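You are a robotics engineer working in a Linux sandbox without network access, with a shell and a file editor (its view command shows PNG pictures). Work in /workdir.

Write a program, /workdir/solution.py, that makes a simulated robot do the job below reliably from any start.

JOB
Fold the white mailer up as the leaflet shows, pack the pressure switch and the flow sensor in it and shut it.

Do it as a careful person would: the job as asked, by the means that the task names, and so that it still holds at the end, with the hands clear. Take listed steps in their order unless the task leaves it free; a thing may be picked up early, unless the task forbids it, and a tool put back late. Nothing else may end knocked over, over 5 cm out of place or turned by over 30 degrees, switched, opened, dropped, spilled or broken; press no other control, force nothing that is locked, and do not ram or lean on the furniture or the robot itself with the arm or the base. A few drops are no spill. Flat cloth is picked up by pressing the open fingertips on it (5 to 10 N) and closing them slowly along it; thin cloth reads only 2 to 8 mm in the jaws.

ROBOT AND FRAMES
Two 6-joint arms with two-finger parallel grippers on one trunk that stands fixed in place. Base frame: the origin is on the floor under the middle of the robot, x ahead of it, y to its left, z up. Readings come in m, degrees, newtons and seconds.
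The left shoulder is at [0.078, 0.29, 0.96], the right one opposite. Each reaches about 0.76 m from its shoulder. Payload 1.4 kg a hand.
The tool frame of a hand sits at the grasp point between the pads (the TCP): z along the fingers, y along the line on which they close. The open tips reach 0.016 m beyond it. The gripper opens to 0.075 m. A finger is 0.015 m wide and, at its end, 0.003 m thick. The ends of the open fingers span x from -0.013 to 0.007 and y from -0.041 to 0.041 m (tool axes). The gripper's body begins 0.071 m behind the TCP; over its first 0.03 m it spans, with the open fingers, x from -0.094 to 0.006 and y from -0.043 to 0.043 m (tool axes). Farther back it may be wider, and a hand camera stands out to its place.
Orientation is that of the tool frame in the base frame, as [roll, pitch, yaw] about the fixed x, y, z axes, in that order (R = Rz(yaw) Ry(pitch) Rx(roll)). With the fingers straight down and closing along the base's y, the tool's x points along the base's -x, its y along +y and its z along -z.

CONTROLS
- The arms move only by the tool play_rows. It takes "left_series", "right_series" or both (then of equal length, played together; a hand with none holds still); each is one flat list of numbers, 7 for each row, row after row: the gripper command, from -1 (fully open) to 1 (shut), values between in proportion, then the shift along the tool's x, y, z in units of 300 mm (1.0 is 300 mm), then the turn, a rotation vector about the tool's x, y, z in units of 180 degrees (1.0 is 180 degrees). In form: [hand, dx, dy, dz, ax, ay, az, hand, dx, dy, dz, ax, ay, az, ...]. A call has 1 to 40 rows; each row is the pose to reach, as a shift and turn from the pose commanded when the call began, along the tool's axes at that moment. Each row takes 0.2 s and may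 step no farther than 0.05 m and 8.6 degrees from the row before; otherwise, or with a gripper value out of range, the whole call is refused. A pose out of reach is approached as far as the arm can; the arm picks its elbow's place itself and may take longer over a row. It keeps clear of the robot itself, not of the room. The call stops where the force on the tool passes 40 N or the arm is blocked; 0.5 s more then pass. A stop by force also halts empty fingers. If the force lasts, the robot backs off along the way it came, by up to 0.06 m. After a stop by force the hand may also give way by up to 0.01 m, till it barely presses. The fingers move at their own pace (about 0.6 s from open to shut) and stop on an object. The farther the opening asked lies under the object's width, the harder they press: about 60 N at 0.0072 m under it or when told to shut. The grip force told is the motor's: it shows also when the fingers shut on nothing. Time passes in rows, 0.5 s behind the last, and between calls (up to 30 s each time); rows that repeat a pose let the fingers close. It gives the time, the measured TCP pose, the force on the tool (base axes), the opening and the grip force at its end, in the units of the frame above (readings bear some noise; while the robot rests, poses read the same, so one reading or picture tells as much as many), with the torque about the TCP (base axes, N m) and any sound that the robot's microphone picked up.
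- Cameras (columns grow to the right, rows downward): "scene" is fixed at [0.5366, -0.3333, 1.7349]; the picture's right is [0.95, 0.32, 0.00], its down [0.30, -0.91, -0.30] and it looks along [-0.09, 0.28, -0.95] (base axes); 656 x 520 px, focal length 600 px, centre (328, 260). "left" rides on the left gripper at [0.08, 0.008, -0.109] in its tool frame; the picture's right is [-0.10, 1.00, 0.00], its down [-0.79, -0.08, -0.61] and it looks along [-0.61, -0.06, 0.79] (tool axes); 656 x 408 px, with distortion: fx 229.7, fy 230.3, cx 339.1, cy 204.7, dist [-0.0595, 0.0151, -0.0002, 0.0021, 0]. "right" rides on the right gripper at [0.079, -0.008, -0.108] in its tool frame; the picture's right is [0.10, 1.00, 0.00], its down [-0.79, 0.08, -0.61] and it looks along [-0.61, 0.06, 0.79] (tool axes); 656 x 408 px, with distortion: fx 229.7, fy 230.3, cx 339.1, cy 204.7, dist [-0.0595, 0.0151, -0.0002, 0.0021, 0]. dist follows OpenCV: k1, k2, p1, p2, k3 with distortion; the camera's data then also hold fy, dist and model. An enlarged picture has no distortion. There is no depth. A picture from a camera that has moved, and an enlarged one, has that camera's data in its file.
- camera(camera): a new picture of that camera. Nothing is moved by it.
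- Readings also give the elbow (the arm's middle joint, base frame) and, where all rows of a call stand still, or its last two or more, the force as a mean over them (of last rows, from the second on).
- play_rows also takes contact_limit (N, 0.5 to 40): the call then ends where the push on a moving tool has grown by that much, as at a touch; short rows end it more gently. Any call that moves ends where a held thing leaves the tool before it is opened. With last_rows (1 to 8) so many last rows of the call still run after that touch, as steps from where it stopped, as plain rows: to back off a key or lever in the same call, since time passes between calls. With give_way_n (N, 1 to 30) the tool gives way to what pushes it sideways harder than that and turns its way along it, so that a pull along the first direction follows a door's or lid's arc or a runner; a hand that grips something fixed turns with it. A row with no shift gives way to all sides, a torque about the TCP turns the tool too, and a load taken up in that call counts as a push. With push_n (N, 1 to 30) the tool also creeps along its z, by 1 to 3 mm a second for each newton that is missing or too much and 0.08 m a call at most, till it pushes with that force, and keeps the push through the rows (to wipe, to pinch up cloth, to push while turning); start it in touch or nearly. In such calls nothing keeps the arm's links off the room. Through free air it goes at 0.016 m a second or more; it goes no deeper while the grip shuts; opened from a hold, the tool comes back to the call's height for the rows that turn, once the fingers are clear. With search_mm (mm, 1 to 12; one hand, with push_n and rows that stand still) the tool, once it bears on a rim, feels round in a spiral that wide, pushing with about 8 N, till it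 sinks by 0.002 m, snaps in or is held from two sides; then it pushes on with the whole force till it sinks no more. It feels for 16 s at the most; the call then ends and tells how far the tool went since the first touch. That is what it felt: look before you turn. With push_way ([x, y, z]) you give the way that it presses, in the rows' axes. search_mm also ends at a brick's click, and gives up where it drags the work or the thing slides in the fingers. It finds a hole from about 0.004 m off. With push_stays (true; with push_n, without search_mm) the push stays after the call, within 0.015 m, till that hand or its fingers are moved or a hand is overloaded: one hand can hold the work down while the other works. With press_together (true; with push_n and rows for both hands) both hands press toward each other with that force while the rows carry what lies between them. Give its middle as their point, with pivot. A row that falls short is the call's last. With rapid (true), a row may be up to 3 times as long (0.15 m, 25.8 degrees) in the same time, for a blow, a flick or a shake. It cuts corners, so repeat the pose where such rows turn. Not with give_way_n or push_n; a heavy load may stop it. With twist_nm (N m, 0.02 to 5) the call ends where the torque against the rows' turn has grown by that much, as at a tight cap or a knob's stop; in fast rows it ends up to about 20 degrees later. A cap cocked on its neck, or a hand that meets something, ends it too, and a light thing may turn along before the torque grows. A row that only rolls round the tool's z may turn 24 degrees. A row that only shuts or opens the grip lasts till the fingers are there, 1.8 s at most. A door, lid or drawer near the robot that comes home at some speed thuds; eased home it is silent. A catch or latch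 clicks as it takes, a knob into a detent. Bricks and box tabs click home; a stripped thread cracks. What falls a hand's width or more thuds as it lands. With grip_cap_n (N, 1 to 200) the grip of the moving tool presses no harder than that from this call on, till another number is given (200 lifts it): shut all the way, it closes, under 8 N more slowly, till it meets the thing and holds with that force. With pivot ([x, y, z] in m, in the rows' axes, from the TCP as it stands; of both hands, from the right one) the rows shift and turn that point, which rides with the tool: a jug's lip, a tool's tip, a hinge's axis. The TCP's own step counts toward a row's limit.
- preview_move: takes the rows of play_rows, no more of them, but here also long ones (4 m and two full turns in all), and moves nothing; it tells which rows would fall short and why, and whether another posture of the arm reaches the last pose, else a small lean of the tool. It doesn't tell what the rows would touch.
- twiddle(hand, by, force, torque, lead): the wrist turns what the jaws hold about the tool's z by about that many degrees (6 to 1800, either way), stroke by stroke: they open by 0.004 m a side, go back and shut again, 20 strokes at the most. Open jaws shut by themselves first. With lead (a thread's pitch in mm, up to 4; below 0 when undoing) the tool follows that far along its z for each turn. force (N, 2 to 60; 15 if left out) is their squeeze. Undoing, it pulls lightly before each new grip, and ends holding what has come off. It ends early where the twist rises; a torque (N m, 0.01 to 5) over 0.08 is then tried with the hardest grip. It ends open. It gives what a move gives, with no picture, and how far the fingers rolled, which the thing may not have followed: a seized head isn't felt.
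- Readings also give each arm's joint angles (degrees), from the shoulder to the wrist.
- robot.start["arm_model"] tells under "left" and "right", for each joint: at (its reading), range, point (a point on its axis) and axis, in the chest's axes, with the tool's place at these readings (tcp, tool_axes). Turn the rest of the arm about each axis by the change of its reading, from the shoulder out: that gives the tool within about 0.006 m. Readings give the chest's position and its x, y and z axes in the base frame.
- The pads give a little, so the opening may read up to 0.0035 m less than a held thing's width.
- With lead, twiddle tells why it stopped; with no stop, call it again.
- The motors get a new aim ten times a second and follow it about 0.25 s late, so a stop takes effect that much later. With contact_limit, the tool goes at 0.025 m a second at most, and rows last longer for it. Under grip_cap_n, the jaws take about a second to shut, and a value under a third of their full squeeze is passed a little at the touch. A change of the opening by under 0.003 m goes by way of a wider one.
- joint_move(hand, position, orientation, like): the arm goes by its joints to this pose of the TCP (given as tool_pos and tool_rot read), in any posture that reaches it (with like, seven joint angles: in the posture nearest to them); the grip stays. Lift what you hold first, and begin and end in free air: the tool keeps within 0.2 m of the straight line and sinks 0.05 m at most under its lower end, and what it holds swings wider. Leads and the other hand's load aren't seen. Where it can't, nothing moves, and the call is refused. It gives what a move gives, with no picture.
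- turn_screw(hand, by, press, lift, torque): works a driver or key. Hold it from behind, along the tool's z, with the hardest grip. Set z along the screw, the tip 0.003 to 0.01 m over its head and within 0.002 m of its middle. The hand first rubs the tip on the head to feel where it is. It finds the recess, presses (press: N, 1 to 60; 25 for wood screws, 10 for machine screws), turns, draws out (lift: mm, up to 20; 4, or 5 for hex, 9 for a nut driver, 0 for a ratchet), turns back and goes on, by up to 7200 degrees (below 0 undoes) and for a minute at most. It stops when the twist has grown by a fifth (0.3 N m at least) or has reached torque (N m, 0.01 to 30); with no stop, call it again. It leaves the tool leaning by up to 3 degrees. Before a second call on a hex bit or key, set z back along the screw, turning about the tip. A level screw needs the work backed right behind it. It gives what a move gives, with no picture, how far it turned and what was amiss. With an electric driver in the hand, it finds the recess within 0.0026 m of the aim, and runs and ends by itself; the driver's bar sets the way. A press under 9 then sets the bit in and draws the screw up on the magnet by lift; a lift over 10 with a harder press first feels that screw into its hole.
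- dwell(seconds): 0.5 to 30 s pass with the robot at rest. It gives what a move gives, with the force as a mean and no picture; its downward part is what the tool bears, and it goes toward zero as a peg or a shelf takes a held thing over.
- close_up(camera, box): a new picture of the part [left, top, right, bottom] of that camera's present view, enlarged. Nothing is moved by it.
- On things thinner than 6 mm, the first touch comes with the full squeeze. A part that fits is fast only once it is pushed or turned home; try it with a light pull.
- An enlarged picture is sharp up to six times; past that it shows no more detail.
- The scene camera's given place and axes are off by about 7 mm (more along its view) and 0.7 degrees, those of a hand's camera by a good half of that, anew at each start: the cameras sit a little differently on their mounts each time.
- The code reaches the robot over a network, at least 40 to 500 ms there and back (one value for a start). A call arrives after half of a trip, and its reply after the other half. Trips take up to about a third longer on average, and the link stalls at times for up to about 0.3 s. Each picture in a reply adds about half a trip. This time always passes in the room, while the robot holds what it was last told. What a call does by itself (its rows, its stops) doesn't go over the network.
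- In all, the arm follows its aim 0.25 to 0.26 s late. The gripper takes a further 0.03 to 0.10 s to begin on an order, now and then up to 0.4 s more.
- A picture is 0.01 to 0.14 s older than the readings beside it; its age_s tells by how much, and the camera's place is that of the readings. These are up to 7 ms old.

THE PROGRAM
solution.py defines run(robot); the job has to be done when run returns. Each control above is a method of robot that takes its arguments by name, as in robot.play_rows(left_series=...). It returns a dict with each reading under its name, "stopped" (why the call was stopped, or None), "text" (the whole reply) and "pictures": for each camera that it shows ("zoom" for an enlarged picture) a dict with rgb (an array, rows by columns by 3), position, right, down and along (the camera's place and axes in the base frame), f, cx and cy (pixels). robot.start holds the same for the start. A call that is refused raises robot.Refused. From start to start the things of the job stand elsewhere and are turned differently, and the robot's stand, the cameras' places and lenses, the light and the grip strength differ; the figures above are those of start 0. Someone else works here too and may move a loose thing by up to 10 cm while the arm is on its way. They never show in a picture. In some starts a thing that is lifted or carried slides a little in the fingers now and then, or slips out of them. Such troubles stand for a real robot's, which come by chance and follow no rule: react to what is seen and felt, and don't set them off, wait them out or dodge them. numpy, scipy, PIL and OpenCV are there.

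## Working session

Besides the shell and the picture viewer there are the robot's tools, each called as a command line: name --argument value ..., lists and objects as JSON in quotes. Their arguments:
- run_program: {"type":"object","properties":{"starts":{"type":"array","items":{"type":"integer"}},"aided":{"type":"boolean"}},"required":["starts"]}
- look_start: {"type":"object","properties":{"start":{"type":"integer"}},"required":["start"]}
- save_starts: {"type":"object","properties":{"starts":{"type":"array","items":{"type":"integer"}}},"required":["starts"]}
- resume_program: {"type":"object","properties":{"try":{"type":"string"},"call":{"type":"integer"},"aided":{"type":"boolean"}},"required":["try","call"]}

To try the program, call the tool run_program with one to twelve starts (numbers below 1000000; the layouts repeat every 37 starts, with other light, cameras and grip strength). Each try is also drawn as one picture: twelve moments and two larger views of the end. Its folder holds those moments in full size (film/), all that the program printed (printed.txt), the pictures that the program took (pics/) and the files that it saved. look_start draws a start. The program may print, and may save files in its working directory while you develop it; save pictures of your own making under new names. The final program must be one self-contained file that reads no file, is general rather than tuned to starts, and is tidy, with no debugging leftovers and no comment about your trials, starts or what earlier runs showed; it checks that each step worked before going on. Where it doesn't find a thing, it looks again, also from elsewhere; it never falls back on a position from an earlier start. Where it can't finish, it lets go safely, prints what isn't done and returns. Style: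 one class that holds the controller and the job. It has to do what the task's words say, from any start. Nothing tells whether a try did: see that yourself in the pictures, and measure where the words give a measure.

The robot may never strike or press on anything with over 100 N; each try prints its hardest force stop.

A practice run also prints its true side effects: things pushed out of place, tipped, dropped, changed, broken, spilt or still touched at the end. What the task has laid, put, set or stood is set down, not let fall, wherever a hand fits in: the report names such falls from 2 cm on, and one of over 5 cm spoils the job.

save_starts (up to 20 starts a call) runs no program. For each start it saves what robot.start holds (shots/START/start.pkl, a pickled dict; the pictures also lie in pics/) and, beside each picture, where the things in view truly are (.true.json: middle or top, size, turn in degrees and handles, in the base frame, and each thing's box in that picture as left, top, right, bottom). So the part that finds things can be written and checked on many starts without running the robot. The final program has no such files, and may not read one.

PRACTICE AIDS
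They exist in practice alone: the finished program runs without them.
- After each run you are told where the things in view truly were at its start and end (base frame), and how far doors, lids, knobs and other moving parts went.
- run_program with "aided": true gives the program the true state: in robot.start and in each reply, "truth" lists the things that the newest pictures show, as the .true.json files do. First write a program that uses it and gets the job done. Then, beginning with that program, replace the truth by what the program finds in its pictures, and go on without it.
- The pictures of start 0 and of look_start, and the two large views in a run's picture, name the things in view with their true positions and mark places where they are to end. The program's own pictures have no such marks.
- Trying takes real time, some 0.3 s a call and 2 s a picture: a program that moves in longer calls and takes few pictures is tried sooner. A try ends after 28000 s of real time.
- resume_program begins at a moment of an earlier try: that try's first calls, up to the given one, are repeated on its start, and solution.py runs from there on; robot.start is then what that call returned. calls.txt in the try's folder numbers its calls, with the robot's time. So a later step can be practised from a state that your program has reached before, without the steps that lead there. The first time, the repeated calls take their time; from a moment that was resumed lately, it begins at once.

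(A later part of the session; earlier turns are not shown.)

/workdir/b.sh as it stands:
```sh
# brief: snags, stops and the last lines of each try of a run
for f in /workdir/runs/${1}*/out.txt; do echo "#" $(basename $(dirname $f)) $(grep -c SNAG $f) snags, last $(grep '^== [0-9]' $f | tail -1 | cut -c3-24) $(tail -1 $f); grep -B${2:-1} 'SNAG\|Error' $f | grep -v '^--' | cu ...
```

run_program --starts '[0,1,9,14,21,25,33,36]' --aided true

```text
start 0: the program ran to its end; ended at 321 s after 121 calls; force stops 2, the hardest at 40 N; side effects: mailer is still touched; mailer front is still touched; picture: runs/102_start0/film.png
truly, at the start (base frame, m): white mailer middle [0.326, 0.059, 0.741], turned -38.0 degrees; pressure switch middle [0.643, -0.05, 0.754], turned 174.0 degrees; white mailer inside top [0.329, 0.062, 0.743], turned -38.0 degrees; flow sensor middle [0.627, -0.138, 0.754], turned 164.0 degrees; white mailer left back ear middle [0.294, 0.183, 0.741], turned to 0.0 degrees (shut 90.0, open 0.0); white mailer left outer wall middle [0.239, 0.127, 0.741], turned to -0.0 degrees (shut 90.0, open 0.0); white mailer back wall middle [0.375, 0.122, 0.741], turned to -0.0 degrees (shut 90.0, open 0.0); white mailer left wall top middle [0.215, 0.146, 0.741], turned to -0.0 degrees (shut 90.0, open 0.0); white mailer left lid wing middle [0.351, 0.239, 0.741], turned to 0.0 degrees (shut 90.0, open 0.0); white mailer left inner wall middle [0.191, 0.165, 0.741], turned to -0.0 degrees (shut 90.0, open 0.0); white mailer lid middle [0.423, 0.182, 0.741], turned to -0.0 degrees (shut 90.0, open 0.0); white mailer left front ear middle [0.198, 0.061, 0.741], turned to -0.0 degrees (shut 90.0, open 0.0); white mailer front wall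 middle [0.278, -0.003, 0.741], turned to 0.0 degrees (shut 90.0, open 0.0); white mailer right back ear middle [0.455, 0.057, 0.741], turned to 0.0 degrees (shut 90.0, open 0.0); white mailer tuck flap middle [0.468, 0.24, 0.741], turned to -0.0 degrees (shut 90.0, open 0.0); white mailer right outer wall middle [0.414, -0.009, 0.741], turned to -0.0 degrees (shut 90.0, open 0.0)
truly, at the end (base frame, m): white mailer middle [0.368, 0.08, 0.741], turned -23.0 degrees; pressure switch middle [0.643, -0.05, 0.754], turned 174.0 degrees; white mailer inside top [0.37, 0.083, 0.743], turned -23.0 degrees; flow sensor middle [0.627, -0.138, 0.754], turned 164.0 degrees; white mailer front wall middle [0.355, 0.05, 0.761], turned to 134.6 degrees (shut 90.0, open 0.0); white mailer back wall middle [0.397, 0.148, 0.757], turned to 33.7 degrees (shut 90.0, open 0.0); white mailer right front ear middle [0.449, 0.008, 0.761], turned to -2.9 degrees (shut 90.0, open 0.0); white mailer right outer wall middle [0.47, 0.036, 0.742], turned to 0.5 degrees (shut 90.0, open 0.0); white mailer left front ear middle [0.261, 0.089, 0.761], turned to -2.9 degrees (shut 90.0, open 0.0); white mailer left outer wall middle [0.266, 0.123, 0.742], turned to 0.5 degrees (shut 90.0, open 0.0); white mailer right back ear middle [0.491, 0.107, 0.756], turned to 0.2 degrees (shut 90.0, open 0.0); white mailer left back ear middle [0.303, 0.187, 0.756], turned to 0.8 degrees (shut 90.0, open 0.0); white mailer right wall top middle [0.498, 0.024, 0.742], turned to 0.2 degrees (shut 90.0, open 0.0); white mailer lid middle [0.423, 0.207, 0.8], turned to -0.3 degrees (shut 90.0, open 0.0); white mailer left wall top middle [0.238, 0.135, 0.742], turned to 0.1 degrees (shut 90.0, open 0.0);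 white mailer right inner wall middle [0.526, 0.012, 0.742], turned to -0.2 degrees (shut 90.0, open 0.0)
truly, parts that move: white mailer left back ear turns from 90 (shut) to 0 (open) degrees: 0 at the start, 0 to 1 on the way, 0.8 at the end; white mailer left outer wall turns from 90 (shut) to 0 (open) degrees: -0 at the start, -0 to 1 on the way, 0.5 at the end; white mailer back wall turns from 90 (shut) to 0 (open) degrees: -0 at the start, -0 to 38.8 on the way, 33.7 at the end; white mailer left wall top turns from 90 (shut) to 0 (open) degrees: -0 at the start, -0 to 0.1 on the way, 0.1 at the end; white mailer left lid wing turns from 90 (shut) to 0 (open) degrees: 0 at the start, 0 to 1.1 on the way, 1 at the end; white mailer left inner wall turns from 90 (shut) to 0 (open) degrees: -0 at the start, -0.1 to -0 on the way, -0.1 at the end; white mailer lid turns from 90 (shut) to 0 (open) degrees: -0 at the start, -0.3 to 0.9 on the way, -0.3 at the end; white mailer left front ear turns from 90 (shut) to 0 (open) degrees: -0 at the start, -2.9 to 0.2 on the way, -2.9 at the end
Trying to fold the front wall up: the walls did not come up.
Trying to fold the front wall up: stopped in row 11 (left hand): the force on the tool passed its limit at 40 N (the readings are from after the stop); the commanded pose is now the measured one.

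start 1: the program ran to its end; ended at 525 s after 303 calls; force stops 0; side effects: none; picture: runs/102_start1/film.png
truly, at the start (base frame, m): white mailer middle [0.258, 0.09, 0.741], turned -82.0 degrees; pressure switch middle [0.646, -0.076, 0.754], turned 28.0 degrees; white mailer inside top [0.262, 0.091, 0.743], turned -82.0 degrees; flow sensor middle [0.61, 0.006, 0.754], turned 18.0 degrees; white mailer left back ear middle [0.321, 0.202, 0.741], turned to 0.0 degrees (shut 90.0, open 0.0); white mailer left lid wing middle [0.401, 0.203, 0.741], turned to 0.0 degrees (shut 90.0, open 0.0); white mailer left outer wall middle [0.243, 0.2, 0.741], turned to -0.0 degrees (shut 90.0, open 0.0); white mailer left wall top middle [0.239, 0.231, 0.741], turned to -0.0 degrees (shut 90.0, open 0.0); white mailer back wall middle [0.337, 0.101, 0.741], turned to -0.0 degrees (shut 90.0, open 0.0); white mailer left inner wall middle [0.234, 0.26, 0.741], turned to -0.0 degrees (shut 90.0, open 0.0); white mailer lid middle [0.413, 0.112, 0.741], turned to -0.0 degrees (shut 90.0, open 0.0); white mailer left front ear middle [0.167, 0.181, 0.741], turned to -0.0 degrees (shut 90.0, open 0.0); white mailer tuck flap middle [0.486, 0.122, 0.741], turned to -0.0 degrees (shut 90.0, open 0.0); white mailer front wall middle [0.181, 0.079, 0.741], turned to 0.0 degrees (shut 90.0, open 0.0); white mailer right lid wing middle [0.427, 0.021, 0.741], turned to 0.0 degrees (shut 90.0, open 0.0); white mailer right back ear middle [0.349, 0.0, 0.741], turned to 0.0 degrees (shut 90.0, open 0.0)
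truly, at the end (base frame, m): white mailer middle [0.347, 0.011, 0.742], turned -38.0 degrees; pressure switch middle [0.646, -0.076, 0.754], turned 28.0 degrees; white mailer inside top [0.35, 0.014, 0.743], turned -38.0 degrees; flow sensor middle [0.61, 0.006, 0.754], turned 18.0 degrees; white mailer right inner wall middle [0.483, -0.095, 0.742], turned to 0.3 degrees (shut 90.0, open 0.0); white mailer left lid wing middle [0.371, 0.191, 0.742], turned to 1.1 degrees (shut 90.0, open 0.0); white mailer right wall top middle [0.459, -0.076, 0.742], turned to -0.2 degrees (shut 90.0, open 0.0); white mailer lid middle [0.444, 0.134, 0.742], turned to 0.1 degrees (shut 90.0, open 0.0); white mailer right outer wall middle [0.435, -0.058, 0.742], turned to -0.0 degrees (shut 90.0, open 0.0); white mailer left back ear middle [0.314, 0.135, 0.742], turned to 0.3 degrees (shut 90.0, open 0.0); white mailer back wall middle [0.396, 0.073, 0.742], turned to -0.1 degrees (shut 90.0, open 0.0); white mailer tuck flap middle [0.489, 0.192, 0.742], turned to 0.2 degrees (shut 90.0, open 0.0); white mailer right back ear middle [0.476, 0.009, 0.742], turned to 0.2 degrees (shut 90.0, open 0.0); white mailer right front ear middle [0.381, -0.113, 0.742], turned to 0.1 degrees (shut 90.0, open 0.0); white mailer right lid wing middle [0.516, 0.078, 0.742], turned to 0.3 degrees (shut 90.0, open 0.0); calibration tray middle [0.627, -0.036, 0.746], turned 24.0 degrees
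truly, parts that move: white mailer left back ear turns from 90 (shut) to 0 (open) degrees: 0 at the start, 0 to 0.3 on the way, 0.3 at the end; white mailer left lid wing turns from 90 (shut) to 0 (open) degrees: 0 at the start, 0 to 1.1 on the way, 1.1 at the end; white mailer left outer wall turns from 90 (shut) to 0 (open) degrees: -0 at the start, -0 to -0 on the way, 0 at the end; white mailer left wall top turns from 90 (shut) to 0 (open) degrees: -0 at the start, -0 to -0 on the way, -0 at the end; white mailer back wall turns from 90 (shut) to 0 (open) degrees: -0 at the start, -0.1 to -0 on the way, -0.1 at the end; white mailer left inner wall turns from 90 (shut) to 0 (open) degrees: -0 at the start, -0 to -0 on the way, -0 at the end; white mailer lid turns from 90 (shut) to 0 (open) degrees: -0 at the start, -0 to 0.1 on the way, 0.1 at the end; white mailer left front ear turns from 90 (shut) to 0 (open) degrees: -0 at the start, -0 to -0 on the way, 0 at the end
Trying to make room: the blank could not be slid to where there is room.
Trying to make room: the blank could not be slid to where there is room.

start 9: the program ran to its end; ended at 449 s after 205 calls; force stops 0; side effects: mailer left front ear is still touched; mailer lid is still touched; mailer right dust is still touched; picture: runs/102_start9/film.png
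truly, at the start (base frame, m): white mailer middle [0.337, 0.155, 0.741], turned -79.0 degrees; pressure switch middle [0.514, -0.062, 0.754], turned -113.0 degrees; white mailer inside top [0.341, 0.156, 0.743], turned -79.0 degrees; flow sensor middle [0.593, -0.104, 0.754], turned -123.0 degrees; white mailer back wall middle [0.415, 0.17, 0.741], turned to -0.0 degrees (shut 90.0, open 0.0); white mailer left outer wall middle [0.316, 0.265, 0.741], turned to -0.0 degrees (shut 90.0, open 0.0); white mailer left back ear middle [0.394, 0.27, 0.741], turned to 0.0 degrees (shut 90.0, open 0.0); white mailer front wall middle [0.259, 0.141, 0.741], turned to 0.0 degrees (shut 90.0, open 0.0); white mailer left wall top middle [0.31, 0.295, 0.741], turned to -0.0 degrees (shut 90.0, open 0.0); white mailer left front ear middle [0.241, 0.241, 0.741], turned to -0.0 degrees (shut 90.0, open 0.0); white mailer right outer wall middle [0.357, 0.046, 0.741], turned to -0.0 degrees (shut 90.0, open 0.0); white mailer right back ear middle [0.432, 0.069, 0.741], turned to 0.0 degrees (shut 90.0, open 0.0); white mailer lid middle [0.49, 0.185, 0.741], turned to -0.0 degrees (shut 90.0, open 0.0); white mailer left inner wall middle [0.305, 0.324, 0.741], turned to -0.0 degrees (shut 90.0, open 0.0); white mailer left lid wing middle [0.474, 0.275, 0.741], turned to 0.0 degrees (shut 90.0, open 0.0); white mailer right front ear middle [0.28, 0.04, 0.741], turned to -0.0 degrees (shut 90.0, open 0.0)
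truly, at the end (base frame, m): white mailer middle [0.386, 0.128, 0.742], turned -99.0 degrees; pressure switch middle [0.514, -0.062, 0.754], turned -113.0 degrees; white mailer inside top [0.39, 0.127, 0.743], turned -99.0 degrees; flow sensor middle [0.593, -0.104, 0.754], turned -123.0 degrees; white mailer right lid wing middle [0.436, 0.027, 0.846], turned to 0.2 degrees (shut 90.0, open 0.0); white mailer left outer wall middle [0.402, 0.233, 0.757], turned to 33.1 degrees (shut 90.0, open 0.0); white mailer left front ear middle [0.358, 0.212, 0.774], turned to 92.9 degrees (shut 90.0, open 0.0); white mailer left back ear middle [0.433, 0.208, 0.77], turned to 71.0 degrees (shut 90.0, open 0.0); white mailer left wall top middle [0.406, 0.258, 0.774], turned to 12.8 degrees (shut 90.0, open 0.0); white mailer lid middle [0.45, 0.118, 0.846], turned to 2.2 degrees (shut 90.0, open 0.0); white mailer left inner wall middle [0.409, 0.278, 0.796], turned to 1.2 degrees (shut 90.0, open 0.0); white mailer tuck flap middle [0.459, 0.117, 0.919], turned to 0.4 degrees (shut 90.0, open 0.0); white mailer right back ear middle [0.406, 0.037, 0.771], turned to 73.2 degrees (shut 90.0, open 0.0); white mailer front wall middle [0.325, 0.137, 0.767], turned to 69.0 degrees (shut 90.0, open 0.0); white mailer back wall middle [0.441, 0.119, 0.769], turned to 81.2 degrees (shut 90.0, open 0.0); white mailer left lid wing middle [0.465, 0.208, 0.846], turned to 0.6 degrees (shut 90.0, open 0.0)
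truly, parts that move: white mailer back wall turns from 90 (shut) to 0 (open) degrees: -0 at the start, -0 to 81.2 on the way, 81.2 at the end; white mailer left outer wall turns from 90 (shut) to 0 (open) degrees: -0 at the start, -0 to 78.7 on the way, 33.1 at the end; white mailer left back ear turns from 90 (shut) to 0 (open) degrees: 0 at the start, 0 to 85.8 on the way, 71 at the end; white mailer front wall turns from 90 (shut) to 0 (open) degrees: 0 at the start, 0 to 92.6 on the way, 69 at the end; white mailer left wall top turns from 90 (shut) to 0 (open) degrees: -0 at the start, -0 to 18.5 on the way, 12.8 at the end; white mailer left front ear turns from 90 (shut) to 0 (open) degrees: -0 at the start, -1.1 to 92.9 on the way, 92.9 at the end; white mailer right outer wall turns from 90 (shut) to 0 (open) degrees: -0 at the start, -0 to 79.6 on the way, 37.1 at the end; white mailer right back ear turns from 90 (shut) to 0 (open) degrees: 0 at the start, -1.4 to 86.2 on the way, 73.2 at the end
Trying to roll and lock the right wall: the walls do not stay upright.
Trying to roll and lock the right wall: a place is out of reach.

start 14: the program ran to its end; ended at 203 s after 95 calls; force stops 3, the hardest at 40 N; side effects: mailer front is still touched; picture: runs/102_start14/film.png
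truly, at the start (base frame, m): white mailer middle [0.365, 0.002, 0.741], turned -73.0 degrees; pressure switch middle [0.685, -0.111, 0.754], turned -123.0 degrees; white mailer inside top [0.369, 0.003, 0.743], turned -73.0 degrees; flow sensor middle [0.755, -0.166, 0.754], turned -133.0 degrees; white mailer left front ear middle [0.26, 0.076, 0.741], turned to -0.0 degrees (shut 90.0, open 0.0); white mailer left outer wall middle [0.332, 0.108, 0.741], turned to -0.0 degrees (shut 90.0, open 0.0); white mailer left wall top middle [0.323, 0.137, 0.741], turned to -0.0 degrees (shut 90.0, open 0.0); white mailer left inner wall middle [0.314, 0.166, 0.741], turned to -0.0 degrees (shut 90.0, open 0.0); white mailer front wall middle [0.29, -0.022, 0.741], turned to 0.0 degrees (shut 90.0, open 0.0); white mailer left back ear middle [0.408, 0.123, 0.741], turned to 0.0 degrees (shut 90.0, open 0.0); white mailer back wall middle [0.441, 0.025, 0.741], turned to -0.0 degrees (shut 90.0, open 0.0); white mailer right front ear middle [0.322, -0.119, 0.741], turned to -0.0 degrees (shut 90.0, open 0.0); white mailer left lid wing middle [0.487, 0.136, 0.741], turned to 0.0 degrees (shut 90.0, open 0.0); white mailer right outer wall middle [0.398, -0.104, 0.741], turned to -0.0 degrees (shut 90.0, open 0.0); white mailer lid middle [0.514, 0.048, 0.741], turned to -0.0 degrees (shut 90.0, open 0.0); white mailer right back ear middle [0.47, -0.073, 0.741], turned to 0.0 degrees (shut 90.0, open 0.0)
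truly, at the end (base frame, m): white mailer middle [0.381, 0.01, 0.741], turned -41.0 degrees; pressure switch middle [0.685, -0.111, 0.754], turned -123.0 degrees; white mailer inside top [0.383, 0.013, 0.743], turned -41.0 degrees; flow sensor middle [0.755, -0.166, 0.754], turned -133.0 degrees; white mailer front wall middle [0.33, -0.05, 0.745], turned to 6.4 degrees (shut 90.0, open 0.0); white mailer left front ear middle [0.253, 0.018, 0.744], turned to 0.1 degrees (shut 90.0, open 0.0); white mailer right front ear middle [0.408, -0.115, 0.745], turned to 0.3 degrees (shut 90.0, open 0.0); white mailer left outer wall middle [0.296, 0.082, 0.742], turned to 0.1 degrees (shut 90.0, open 0.0); white mailer left wall top middle [0.273, 0.102, 0.742], turned to -0.0 degrees (shut 90.0, open 0.0); white mailer right outer wall middle [0.465, -0.062, 0.742], turned to 0.2 degrees (shut 90.0, open 0.0); white mailer left inner wall middle [0.25, 0.122, 0.742], turned to -0.0 degrees (shut 90.0, open 0.0); white mailer back wall middle [0.432, 0.07, 0.742], turned to 0.0 degrees (shut 90.0, open 0.0); white mailer left back ear middle [0.353, 0.136, 0.742], turned to 0.4 degrees (shut 90.0, open 0.0); white mailer right wall top middle [0.489, -0.082, 0.742], turned to -0.1 degrees (shut 90.0, open 0.0); white mailer right inner wall middle [0.511, -0.102, 0.742], turned to 0.1 degrees (shut 90.0, open 0.0); white mailer right back ear middle [0.509, 0.003, 0.742], turned to 0.4 degrees (shut 90.0, open 0.0)
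truly, parts that move: white mailer left front ear turns from 90 (shut) to 0 (open) degrees: -0 at the start, -0 to 0.1 on the way, 0.1 at the end; white mailer left outer wall turns from 90 (shut) to 0 (open) degrees: -0 at the start, -0 to 0.1 on the way, 0.1 at the end; white mailer left wall top turns from 90 (shut) to 0 (open) degrees: -0 at the start, -0 to -0 on the way, -0 at the end; white mailer left inner wall turns from 90 (shut) to 0 (open) degrees: -0 at the start, -0 to -0 on the way, -0 at the end; white mailer front wall turns from 90 (shut) to 0 (open) degrees: 0 at the start, 0 to 24 on the way, 6.4 at the end; white mailer left back ear turns from 90 (shut) to 0 (open) degrees: 0 at the start, 0 to 0.4 on the way, 0.4 at the end; white mailer back wall turns from 90 (shut) to 0 (open) degrees: -0 at the start, -0.1 to -0 on the way, 0 at the end; white mailer right front ear turns from 90 (shut) to 0 (open) degrees: -0 at the start, -0 to 0.3 on the way, 0.3 at the end
Trying to make room: stopped in row 27 (right hand): the force on the tool passed its limit at 40 N (the readings are from after the stop); the commanded pose is now the measured one.
Trying to make room: stopped in row 21 (right hand): the force on the tool passed its limit at 40 N (the readings are from after the stop); the commanded pose is now the measured one.

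start 21: the program ran to its end; ended at 61 s after 25 calls; force stops 0; side effects: none; picture: runs/102_start21/film.png
truly, at the start (base frame, m): white mailer middle [0.272, 0.122, 0.741], turned -20.0 degrees; pressure switch middle [0.673, -0.011, 0.754], turned 109.0 degrees; white mailer inside top [0.273, 0.125, 0.743], turned -20.0 degrees; flow sensor middle [0.586, -0.033, 0.754], turned 99.0 degrees; white mailer back wall middle [0.3, 0.196, 0.741], turned to -0.0 degrees (shut 90.0, open 0.0); white mailer lid middle [0.327, 0.268, 0.741], turned to -0.0 degrees (shut 90.0, open 0.0); white mailer right lid wing middle [0.413, 0.237, 0.741], turned to 0.0 degrees (shut 90.0, open 0.0); white mailer right back ear middle [0.395, 0.159, 0.741], turned to 0.0 degrees (shut 90.0, open 0.0); white mailer left lid wing middle [0.241, 0.301, 0.741], turned to 0.0 degrees (shut 90.0, open 0.0); white mailer tuck flap middle [0.352, 0.337, 0.741], turned to -0.0 degrees (shut 90.0, open 0.0); white mailer left back ear middle [0.203, 0.23, 0.741], turned to 0.0 degrees (shut 90.0, open 0.0); white mailer right outer wall middle [0.376, 0.083, 0.741], turned to -0.0 degrees (shut 90.0, open 0.0); white mailer left outer wall middle [0.168, 0.16, 0.741], turned to -0.0 degrees (shut 90.0, open 0.0); white mailer right wall top middle [0.405, 0.072, 0.741], turned to -0.0 degrees (shut 90.0, open 0.0); white mailer left wall top middle [0.139, 0.171, 0.741], turned to -0.0 degrees (shut 90.0, open 0.0); white mailer front wall middle [0.244, 0.048, 0.741], turned to 0.0 degrees (shut 90.0, open 0.0)
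truly, at the end (base frame, m): white mailer middle [0.272, 0.122, 0.741], turned -20.0 degrees; pressure switch middle [0.673, -0.011, 0.754], turned 109.0 degrees; white mailer inside top [0.273, 0.125, 0.743], turned -20.0 degrees; flow sensor middle [0.586, -0.033, 0.754], turned 99.0 degrees; white mailer left lid wing middle [0.241, 0.301, 0.741], turned to 0.0 degrees (shut 90.0, open 0.0); white mailer left back ear middle [0.203, 0.23, 0.741], turned to 0.0 degrees (shut 90.0, open 0.0); white mailer lid middle [0.327, 0.268, 0.741], turned to -0.0 degrees (shut 90.0, open 0.0); white mailer left outer wall middle [0.168, 0.16, 0.741], turned to -0.0 degrees (shut 90.0, open 0.0); white mailer back wall middle [0.3, 0.196, 0.741], turned to -0.0 degrees (shut 90.0, open 0.0); white mailer left wall top middle [0.139, 0.171, 0.741], turned to -0.0 degrees (shut 90.0, open 0.0); white mailer left inner wall middle [0.111, 0.182, 0.741], turned to -0.0 degrees (shut 90.0, open 0.0); white mailer tuck flap middle [0.352, 0.337, 0.741], turned to -0.0 degrees (shut 90.0, open 0.0); white mailer left front ear middle [0.149, 0.085, 0.741], turned to -0.0 degrees (shut 90.0, open 0.0); white mailer right lid wing middle [0.413, 0.237, 0.741], turned to 0.0 degrees (shut 90.0, open 0.0); white mailer right back ear middle [0.395, 0.159, 0.741], turned to 0.0 degrees (shut 90.0, open 0.0); white mailer front wall middle [0.244, 0.048, 0.741], turned to 0.0 degrees (shut 90.0, open 0.0)
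truly, parts that move: white mailer back wall turns from 90 (shut) to 0 (open) degrees: -0 at the start, -0 to -0 on the way, -0 at the end; white mailer lid turns from 90 (shut) to 0 (open) degrees: -0 at the start, -0 to -0 on the way, -0 at the end; white mailer right lid wing turns from 90 (shut) to 0 (open) degrees: 0 at the start, 0 to 0 on the way, 0 at the end; white mailer right back ear turns from 90 (shut) to 0 (open) degrees: 0 at the start, 0 to 0 on the way, 0 at the end; white mailer left lid wing turns from 90 (shut) to 0 (open) degrees: 0 at the start, 0 to 0 on the way, 0 at the end; white mailer tuck flap turns from 90 (shut) to 0 (open) degrees: -0 at the start, -0 to -0 on the way, -0 at the end; white mailer left back ear turns from 90 (shut) to 0 (open) degrees: 0 at the start, 0 to 0 on the way, 0 at the end; white mailer right outer wall turns from 90 (shut) to 0 (open) degrees: -0 at the start, -0 to -0 on the way, -0 at the end
Trying to find the mailer: an arm could not follow.
Trying to find the mailer: an arm could not follow.

start 25: the program ran to its end; ended at 196 s after 79 calls; force stops 2, the hardest at 60 N; side effects: mailer lid is still touched; mailer right inner is still touched; picture: runs/102_start25/film.png
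truly, at the start (base frame, m): white mailer middle [0.362, 0.096, 0.741], turned 48.0 degrees; pressure switch middle [0.573, -0.092, 0.754], turned 77.0 degrees; white mailer inside top [0.359, 0.098, 0.743], turned 48.0 degrees; flow sensor middle [0.487, -0.065, 0.754], turned 67.0 degrees; white mailer back wall middle [0.303, 0.149, 0.741], turned to -0.0 degrees (shut 90.0, open 0.0); white mailer lid middle [0.246, 0.201, 0.741], turned to -0.0 degrees (shut 90.0, open 0.0); white mailer left back ear middle [0.235, 0.072, 0.741], turned to 0.0 degrees (shut 90.0, open 0.0); white mailer right back ear middle [0.373, 0.223, 0.741], turned to 0.0 degrees (shut 90.0, open 0.0); white mailer left lid wing middle [0.184, 0.134, 0.741], turned to 0.0 degrees (shut 90.0, open 0.0); white mailer right lid wing middle [0.308, 0.269, 0.741], turned to 0.0 degrees (shut 90.0, open 0.0); white mailer tuck flap middle [0.192, 0.251, 0.741], turned to -0.0 degrees (shut 90.0, open 0.0); white mailer left outer wall middle [0.287, 0.014, 0.741], turned to -0.0 degrees (shut 90.0, open 0.0); white mailer right outer wall middle [0.437, 0.177, 0.741], turned to -0.0 degrees (shut 90.0, open 0.0); white mailer left wall top middle [0.266, -0.009, 0.741], turned to -0.0 degrees (shut 90.0, open 0.0); white mailer right wall top middle [0.457, 0.2, 0.741], turned to -0.0 degrees (shut 90.0, open 0.0); white mailer front wall middle [0.42, 0.042, 0.741], turned to 0.0 degrees (shut 90.0, open 0.0)
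truly, at the end (base frame, m): white mailer middle [0.359, 0.103, 0.742], turned 48.0 degrees; pressure switch middle [0.573, -0.092, 0.754], turned 77.0 degrees; white mailer inside top [0.356, 0.106, 0.743], turned 48.0 degrees; flow sensor middle [0.487, -0.065, 0.754], turned 67.0 degrees; white mailer right inner wall middle [0.474, 0.231, 0.741], turned to 0.3 degrees (shut 90.0, open 0.0); white mailer lid middle [0.242, 0.208, 0.741], turned to 0.0 degrees (shut 90.0, open 0.0); white mailer right wall top middle [0.454, 0.209, 0.742], turned to -0.3 degrees (shut 90.0, open 0.0); white mailer right outer wall middle [0.433, 0.186, 0.742], turned to 0.0 degrees (shut 90.0, open 0.0); white mailer tuck flap middle [0.187, 0.257, 0.742], turned to 0.2 degrees (shut 90.0, open 0.0); white mailer back wall middle [0.3, 0.156, 0.742], turned to -0.0 degrees (shut 90.0, open 0.0); white mailer right lid wing middle [0.303, 0.276, 0.742], turned to 0.2 degrees (shut 90.0, open 0.0); white mailer left lid wing middle [0.181, 0.139, 0.742], turned to 0.3 degrees (shut 90.0, open 0.0); white mailer right back ear middle [0.369, 0.231, 0.742], turned to 0.2 degrees (shut 90.0, open 0.0); white mailer right front ear middle [0.485, 0.128, 0.742], turned to 0.1 degrees (shut 90.0, open 0.0); white mailer left back ear middle [0.233, 0.079, 0.742], turned to 0.2 degrees (shut 90.0, open 0.0); white mailer front wall middle [0.418, 0.051, 0.742], turned to 0.1 degrees (shut 90.0, open 0.0)
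truly, parts that move: white mailer back wall turns from 90 (shut) to 0 (open) degrees: -0 at the start, -0 to -0 on the way, -0 at the end; white mailer lid turns from 90 (shut) to 0 (open) degrees: -0 at the start, -0 to -0 on the way, 0 at the end; white mailer left back ear turns from 90 (shut) to 0 (open) degrees: 0 at the start, 0 to 0.2 on the way, 0.2 at the end; white mailer right back ear turns from 90 (shut) to 0 (open) degrees: 0 at the start, 0 to 0.2 on the way, 0.2 at the end; white mailer left lid wing turns from 90 (shut) to 0 (open) degrees: 0 at the start, 0 to 0.3 on the way, 0.3 at the end; white mailer right lid wing turns from 90 (shut) to 0 (open) degrees: 0 at the start, 0 to 0.2 on the way, 0.2 at the end; white mailer tuck flap turns from 90 (shut) to 0 (open) degrees: -0 at the start, -0 to 0.2 on the way, 0.2 at the end; white mailer left outer wall turns from 90 (shut) to 0 (open) degrees: -0 at the start, -0 to -0 on the way, 0 at the end
Trying to make room: an arm could not follow.
Trying to make room: stopped in row 4 (left hand): the force on the tool passed its limit at 60 N (the readings are from after the stop); the commanded pose is now the measured one.

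start 33: the program ran to its end; ended at 326 s after 149 calls; force stops 0; side effects: mailer is still touched; mailer front is still touched; picture: runs/102_start33/film.png
truly, at the start (base frame, m): white mailer middle [0.291, 0.109, 0.741], turned -83.0 degrees; pressure switch middle [0.49, -0.194, 0.754], turned -64.0 degrees; white mailer inside top [0.295, 0.109, 0.743], turned -83.0 degrees; flow sensor middle [0.573, -0.162, 0.754], turned -74.0 degrees; white mailer back wall middle [0.37, 0.118, 0.741], turned to -0.0 degrees (shut 90.0, open 0.0); white mailer left outer wall middle [0.278, 0.219, 0.741], turned to -0.0 degrees (shut 90.0, open 0.0); white mailer front wall middle [0.213, 0.099, 0.741], turned to 0.0 degrees (shut 90.0, open 0.0); white mailer left back ear middle [0.356, 0.22, 0.741], turned to 0.0 degrees (shut 90.0, open 0.0); white mailer left wall top middle [0.274, 0.25, 0.741], turned to -0.0 degrees (shut 90.0, open 0.0); white mailer left front ear middle [0.202, 0.201, 0.741], turned to -0.0 degrees (shut 90.0, open 0.0); white mailer right outer wall middle [0.304, -0.001, 0.741], turned to -0.0 degrees (shut 90.0, open 0.0); white mailer right back ear middle [0.38, 0.017, 0.741], turned to 0.0 degrees (shut 90.0, open 0.0); white mailer lid middle [0.446, 0.128, 0.741], turned to -0.0 degrees (shut 90.0, open 0.0); white mailer left inner wall middle [0.271, 0.279, 0.741], turned to -0.0 degrees (shut 90.0, open 0.0); white mailer left lid wing middle [0.436, 0.219, 0.741], turned to 0.0 degrees (shut 90.0, open 0.0); white mailer right front ear middle [0.226, -0.002, 0.741], turned to -0.0 degrees (shut 90.0, open 0.0)
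truly, at the end (base frame, m): white mailer middle [0.348, 0.033, 0.741], turned -22.0 degrees; pressure switch middle [0.49, -0.194, 0.754], turned -64.0 degrees; white mailer inside top [0.35, 0.037, 0.743], turned -22.0 degrees; flow sensor middle [0.573, -0.162, 0.754], turned -74.0 degrees; white mailer front wall middle [0.32, -0.036, 0.756], turned to 31.4 degrees (shut 90.0, open 0.0); white mailer back wall middle [0.378, 0.106, 0.744], turned to 5.9 degrees (shut 90.0, open 0.0); white mailer right front ear middle [0.415, -0.074, 0.755], turned to 0.2 degrees (shut 90.0, open 0.0); white mailer left outer wall middle [0.246, 0.075, 0.742], turned to 0.7 degrees (shut 90.0, open 0.0); white mailer right outer wall middle [0.451, -0.009, 0.742], turned to 0.4 degrees (shut 90.0, open 0.0); white mailer left back ear middle [0.283, 0.143, 0.745], turned to 1.1 degrees (shut 90.0, open 0.0); white mailer right back ear middle [0.472, 0.066, 0.744], turned to 0.3 degrees (shut 90.0, open 0.0); white mailer lid middle [0.407, 0.178, 0.753], turned to 0.6 degrees (shut 90.0, open 0.0); white mailer left front ear middle [0.226, 0.003, 0.755], turned to 0.0 degrees (shut 90.0, open 0.0); white mailer left wall top middle [0.217, 0.087, 0.742], turned to -0.6 degrees (shut 90.0, open 0.0); white mailer right wall top middle [0.48, -0.02, 0.742], turned to -0.3 degrees (shut 90.0, open 0.0); white mailer left lid wing middle [0.322, 0.213, 0.753], turned to 1.1 degrees (shut 90.0, open 0.0)
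truly, parts that move: white mailer back wall turns from 90 (shut) to 0 (open) degrees: -0 at the start, -0.1 to 7.7 on the way, 5.9 at the end; white mailer left outer wall turns from 90 (shut) to 0 (open) degrees: -0 at the start, -0 to 0.8 on the way, 0.7 at the end; white mailer front wall turns from 90 (shut) to 0 (open) degrees: 0 at the start, 0 to 88.4 on the way, 31.4 at the end; white mailer left back ear turns from 90 (shut) to 0 (open) degrees: 0 at the start, 0 to 1.3 on the way, 1.1 at the end; white mailer left wall top turns from 90 (shut) to 0 (open) degrees: -0 at the start, -0.8 to -0 on the way, -0.6 at the end; white mailer left front ear turns from 90 (shut) to 0 (open) degrees: -0 at the start, -0 to -0 on the way, 0 at the end; white mailer right outer wall turns from 90 (shut) to 0 (open) degrees: -0 at the start, -0 to 0.8 on the way, 0.4 at the end; white mailer right back ear turns from 90 (shut) to 0 (open) degrees: 0 at the start, 0 to 0.3 on the way, 0.3 at the end
Trying to fold the front wall up: the walls did not come up.
Trying to fold the front wall up: the walls did not come up.

start 36: the program ran to its end; ended at 284 s after 118 calls; force stops 3, the hardest at 40 N; side effects: mailer is still touched; picture: runs/102_start36/film.png
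truly, at the start (base frame, m): white mailer middle [0.337, 0.054, 0.741], turned -45.0 degrees; pressure switch middle [0.709, -0.084, 0.754], turned 133.0 degrees; white mailer inside top [0.339, 0.057, 0.743], turned -45.0 degrees; flow sensor middle [0.639, -0.14, 0.754], turned 123.0 degrees; white mailer left outer wall middle [0.258, 0.133, 0.741], turned to -0.0 degrees (shut 90.0, open 0.0); white mailer left back ear middle [0.319, 0.181, 0.741], turned to 0.0 degrees (shut 90.0, open 0.0); white mailer left wall top middle [0.236, 0.155, 0.741], turned to -0.0 degrees (shut 90.0, open 0.0); white mailer back wall middle [0.393, 0.11, 0.741], turned to -0.0 degrees (shut 90.0, open 0.0); white mailer left inner wall middle [0.215, 0.176, 0.741], turned to -0.0 degrees (shut 90.0, open 0.0); white mailer left front ear middle [0.209, 0.072, 0.741], turned to -0.0 degrees (shut 90.0, open 0.0); white mailer left lid wing middle [0.383, 0.23, 0.741], turned to 0.0 degrees (shut 90.0, open 0.0); white mailer front wall middle [0.281, -0.001, 0.741], turned to 0.0 degrees (shut 90.0, open 0.0); white mailer lid middle [0.447, 0.165, 0.741], turned to -0.0 degrees (shut 90.0, open 0.0); white mailer right back ear middle [0.464, 0.037, 0.741], turned to 0.0 degrees (shut 90.0, open 0.0); white mailer right outer wall middle [0.415, -0.024, 0.741], turned to -0.0 degrees (shut 90.0, open 0.0); white mailer right front ear middle [0.354, -0.073, 0.741], turned to -0.0 degrees (shut 90.0, open 0.0)
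truly, at the end (base frame, m): white mailer middle [0.392, 0.091, 0.741], turned -27.0 degrees; pressure switch middle [0.709, -0.084, 0.754], turned 133.0 degrees; white mailer inside top [0.394, 0.094, 0.743], turned -27.0 degrees; flow sensor middle [0.639, -0.14, 0.754], turned 123.0 degrees; white mailer front wall middle [0.365, 0.037, 0.767], turned to 72.8 degrees (shut 90.0, open 0.0); white mailer back wall middle [0.425, 0.157, 0.757], turned to 33.3 degrees (shut 90.0, open 0.0); white mailer right front ear middle [0.457, -0.008, 0.766], turned to -0.9 degrees (shut 90.0, open 0.0); white mailer left outer wall middle [0.292, 0.14, 0.742], turned to 0.3 degrees (shut 90.0, open 0.0); white mailer left back ear middle [0.333, 0.202, 0.756], turned to 0.9 degrees (shut 90.0, open 0.0); white mailer right back ear middle [0.516, 0.11, 0.756], turned to 0.2 degrees (shut 90.0, open 0.0); white mailer right outer wall middle [0.491, 0.041, 0.742], turned to 0.2 degrees (shut 90.0, open 0.0); white mailer lid middle [0.454, 0.215, 0.799], turned to -0.4 degrees (shut 90.0, open 0.0); white mailer left front ear middle [0.274, 0.083, 0.766], turned to -0.9 degrees (shut 90.0, open 0.0); white mailer left wall top middle [0.265, 0.154, 0.742], turned to -0.0 degrees (shut 90.0, open 0.0); white mailer left lid wing middle [0.372, 0.257, 0.799], turned to 1.1 degrees (shut 90.0, open 0.0); white mailer right wall top middle [0.519, 0.027, 0.742], turned to -0.3 degrees (shut 90.0, open 0.0)
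truly, parts that move: white mailer left outer wall turns from 90 (shut) to 0 (open) degrees: -0 at the start, -0 to 1 on the way, 0.3 at the end; white mailer left back ear turns from 90 (shut) to 0 (open) degrees: 0 at the start, 0 to 1.4 on the way, 0.9 at the end; white mailer left wall top turns from 90 (shut) to 0 (open) degrees: -0 at the start, -0.1 to -0 on the way, -0 at the end; white mailer back wall turns from 90 (shut) to 0 (open) degrees: -0 at the start, -0 to 39.7 on the way, 33.3 at the end; white mailer left inner wall turns from 90 (shut) to 0 (open) degrees: -0 at the start, -0.1 to -0 on the way, -0.1 at the end; white mailer left front ear turns from 90 (shut) to 0 (open) degrees: -0 at the start, -1 to -0 on the way, -0.9 at the end; white mailer left lid wing turns from 90 (shut) to 0 (open) degrees: 0 at the start, 0 to 1.4 on the way, 1.1 at the end; white mailer front wall turns from 90 (shut) to 0 (open) degrees: 0 at the start, 0 to 131.9 on the way, 72.8 at the end
Trying to fold the front wall up: stopped in row 12 (left hand): the force on the tool passed its limit at 40 N (the readings are from after the stop); the commanded pose is now the measured one.
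Trying to fold the front wall up: stopped in row 10 (left hand): the force on the tool passed its limit at 40 N (the readings are from after the stop); the commanded pose is now the measured one.
```

```bash
cd /workdir; sh b.sh 102
```

```text
# 102_start0 3 snags, last 2 fold the front wall == end t=320 cpu=59
67 fold_front: box(-1, -4, 1, 0) LOOK 0.89/429 front~0(4)
67 do_job: L(20 5 3)-3-0+0 o0.0 F24 R(26 -108 28)+0-0+0 o0.0 F2 SNAG the walls did not come up ['fold_front']
   ! 95 stopped stopped in row 11 (left hand): the force on the tool passed 
95 do_job: L(12 21 5)+0+0+0 o0.3 F9 R(24 -24 30)+0+0+0 o0.0 F3 box(0, 8, 1, 0) front=132 SNAG stopped in row 11 (left hand): the force on the tool passed its limit  ['fold_front', 'perform', 'go', 'play']
   ! 121 stopped stopped in row 10 (left hand): the force on the tool passed 
121 do_job: L(6 20 5)+0+0+0 o0.0 F6 R(29 -19 33)+0+0+0 o0.0 F3 box(-2, 9, 1, 0) front=134 feL=-3 feR=-3 SNAG stopped in row 10 (left hand): the force on the tool passed its limit  ['fold_front', 'perform', 'go', 'play']
! 95 stopped stopped in row 11 (left hand): the force on the tool passed 
! 121 stopped stopped in row 10 (left hand): the force on the tool passed 
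# 102_start1 3 snags, last 1 make room t=393 cpu == end t=525 cpu=157
121 slide: L(-55 130 83)+11-12-9 o0.0 F2 R(170 -0 83)-2+1-3 o0.0 F1 box(-21, 0, -6, 0) front?
124 do_job: L(-48 127 83)+12-10-9 o0.0 F2 R(189 22 83)-2+1-3 o0.0 F1 front? SNAG the blank could not be slid to where there is room ['<lambda>', 'slide_for']
210 slide: L(-55 130 83)+1+21-10 o0.0 F1 R(170 -0 83)-2-1-3 o0.0 F2 box(-16, 1, -4, 0) front?
213 do_job: L(-50 127 83)-1+21-10 o0.0 F1 R(184 15 83)-2-1-3 o0.0 F2 front? SNAG the blank could not be slid to where there is room ['<lambda>', 'slide_for']
300 slide: L(-55 130 83)-1+22-10 o0.0 F1 R(170 -0 83)-1+0-3 o0.0 F2 box(-14, 1, -4, 0) front?
303 do_job: L(-51 127 83)-2+22-10 o0.0 F1 R(183 13 83)-1+0-3 o0.0 F2 front? SNAG the blank could not be slid to where there is room ['<lambda>', 'slide_for']
! 17 left hand ou row 14 (row 14: the arm would meet the robot's body; short 
! 127 left hand ou row 10 (row 10: joint 4 at its end (1 is at the shoulder);
# 102_start14 3 snags, last 2 fold the front wall == end t=203 cpu=57
   ! 49 stopped stopped in row 27 (right hand): the force on the tool passed
49 do_job: L(-84 164 6)+0+0+0 o0.0 F3 R(141 99 7)+0+0+0 o0.0 F7 box(-8, 15, 24, 0) front? SNAG stopped in row 27 (right hand): the force on the tool passed its limit ['<lambda>', 'slide_for', 'slide', 'perform', 'go', 'play']
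   ! 66 stopped stopped in row 21 (right hand): the force on the tool passed
66 do_job: L(-23 161 5)+0+0+0 o0.0 F8 R(169 18 6)+0+0+0 o0.0 F9 box(-1, -1, 5, 0) SNAG stopped in row 21 (right hand): the force on the tool passed its limit ['<lambda>', 'slide_for', 'slide', 'perform', 'go', 'play']
   ! 95 stopped stopped in row 3 (right hand): the force on the tool passed 
95 do_job: L(-45 -77 15)+0+0+0 o56.8 F4 R(28 -114 4)+0+0+0 o0.0 F1 box(0, -4, 0, 0) front=6 SNAG stopped in row 3 (right hand): the force on the tool passed its limit  ['fold_front', 'get_under_front', 'perform', 'go', 'play']
! 49 stopped stopped in row 27 (right hand): the force on the tool passed
! 66 stopped stopped in row 21 (right hand): the force on the tool passed
! 95 stopped stopped in row 3 (right hand): the force on the tool passed 
# 102_start21 3 snags, last 0 find the mailer t=6 == end t=61 cpu=17
   ! 23 left hand ou row 11 (row 11: the arm would meet the robot's body; short b
23 do_job: L(-124 21 182)+0+0+0 o0.0 F1 R(141 -487 187)+0+0+0 o0.0 F1 box(0, 0, 0, 0) SNAG an arm could not follow ['survey', 'park', 'travel', 'go', 'play']
   ! 24 left hand ou row 38 (row 38: the arm would meet the robot's body; short b
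24 do_job: L(-111 129 208)+0+0+0 o0.0 F2 R(141 -487 187)+0+0+0 o0.0 F1 SNAG an arm could not follow ['survey', 'park_both', 'park', 'travel', 'go', 'play']
   ! 25 left hand ou row 1 (row 1: the arm would meet the robot's body; short by 
25 do_job: L(-111 129 208)+0+0+0 o0.0 F1 R(141 -487 187)+0+0+0 o0.0 F1 SNAG an arm could not follow ['survey', 'park_both', 'park', 'travel', 'go', 'play']
! 17 left hand ou row 8 (row 8: the arm would meet the robot's body; short by
! 19 left hand ou row 1 (row 1: the arm would meet the robot's body; short by
! 21 left hand ou row 1 (row 1: the arm would meet the robot's body; short by
! 23 left hand ou row 11 (row 11: the arm would meet the robot's body; short 
# 102_start25 3 snags, last 1 make room t=177 cpu == end t=196 cpu=54
   ! 45 right hand o row 21 (row 21: the arm would meet the other arm; short by 0
45 do_job: L(67 -40 36)+0+0+0 o0.0 F2 R(-63 112 48)+0+0+0 o0.0 F4 SNAG an arm could not follow ['<lambda>', 'slide_for', 'slide', 'gather', 'travel', 'go', 'play']
   ! 62 stopped stopped in row 4 (left hand): the force on the tool passed i
62 do_job: L(178 28 6)+0+0+0 o0.0 F14 R(-8 149 36)+0+0+0 o0.0 F2 box(2, 3, 1, 0) front? SNAG stopped in row 4 (left hand): the force on the tool passed its limit a ['<lambda>', 'slide_for', 'slide', 'perform', 'go', 'play']
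   ! 79 stopped stopped in row 16 (right hand): the force on the tool passed
79 do_job: L(166 -0 7)+0+0+0 o0.0 F5 R(10 169 7)+0+0+0 o0.2 F3 box(-2, 7, -2, 0) SNAG stopped in row 16 (right hand): the force on the tool passed its limit ['<lambda>', 'slide_for', 'slide', 'perform', 'go', 'play']
! 15 left hand ou row 4 (row 4: the arm would meet the robot's body; short by
! 17 left hand ou row 17 (row 17: the arm would meet the robot's body; short 
! 19 left hand ou row 14 (row 14: joint 4 at its end (1 is at the shoulder); 
! 21 left hand ou row 10 (row 10: the arm would meet the robot's body; short 
# 102_start33 3 snags, last 2 fold the front wall == end t=326 cpu=68
86 fold_front: box(-1, 3, 0, 0) LOOK 0.84/423 front~83(28)
86 do_job: L(12 20 3)-3+1+1 o0.0 F20 R(29 -91 28)-0+1-0 o0.0 F1 SNAG the walls did not come up ['fold_front']
122 fold_front: LOOK 0.83/426 front~83(31)
122 do_job: L(10 20 3)-4+1+1 o0.0 F21 R(30 -90 28)-1+0+2 o0.0 F2 SNAG the walls did not come up ['fold_front']
149 fold_front: box(-1, 3, 1, 0) LOOK 0.88/416
149 do_job: L(9 25 3)-3+1+1 o0.0 F21 R(31 -86 28)-1+1+1 o0.0 F3 SNAG the walls did not come up ['fold_front']
# 102_start36 3 snags, last 2 fold the front wall == end t=284 cpu=60
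   ! 69 stopped stopped in row 12 (left hand): the force on the tool passed 
69 do_job: L(15 27 8)+0+0+0 o0.0 F3 R(25 -16 29)+0+0+0 o0.0 F4 box(-2, 23, 1, 0) front=124 SNAG stopped in row 12 (left hand): the force on the tool passed its limit  ['fold_front', 'perform', 'go', 'play']
   ! 95 stopped stopped in row 10 (left hand): the force on the tool passed 
95 do_job: L(5 26 7)+0+0+0 o0.2 F11 R(31 -21 30)+0+0+0 o0.0 F1 box(1, 12, 2, 0) front=132 SNAG stopped in row 10 (left hand): the force on the tool passed its limit  ['fold_front', 'perform', 'go', 'play']
   ! 118 stopped stopped in row 8 (left hand): the force on the tool passed i
118 do_job: L(3 17 8)+0+0+0 o0.0 F3 R(28 -95 9)+0+0+0 o0.0 F1 box(4, -3, -1, 0) SNAG stopped in row 8 (left hand): the force on the tool passed its limit a ['fold_front', 'begin', 'perform', 'go', 'play']
! 69 stopped stopped in row 12 (left hand): the force on the tool passed 
! 95 stopped stopped in row 10 (left hand): the force on the tool passed 
! 118 stopped stopped in row 8 (left hand): the force on the tool passed i
# 102_start9 3 snags, last 8 roll and lock the r == end t=449 cpu=97
171 square_up: box(-1, -1, 0, 0) LOOK 0.84/730 beL~94(69) topL~5(13) inL~5(1) topR~5(13) inR~5(1)
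171 do_job: L(-81 7 16)-2-3-3 o2.0 F1 R(78 -57 96)-1-0-1 o32.4 F3 SNAG the walls do not stay upright ['first_side', 'square_up']
185 approach: box(3, 3, -1, 0) front? LOOK 0.77/776 feL~104 beL~92(69) topL~5 inL~5 topR~5(13) inR~5(1)
185 do_job: L(-233 -201 188)+0+0-0 o0.0 F1 R(120 124 136)+0-1+2 o37.8 F4 front? SNAG a place is out of reach ['first_side', 'square_up', 'steady', 'get_hold', 'take', 'perform', 'go']
205 square_up: L(-79 4 12)-0+1+1 o0.8 F4 R(56 57 109)+1+5+1 o2.0 F3 box(-2, -1, -1, 0) front=69 back=81 lid=2 feL=93
205 do_job: L(-79 4 12)-0+1+1 o0.8 F4 R(56 57 109)+1+5+1 o2.0 F3 SNAG the jaws missed the ears ['first_side', 'square_up']
```

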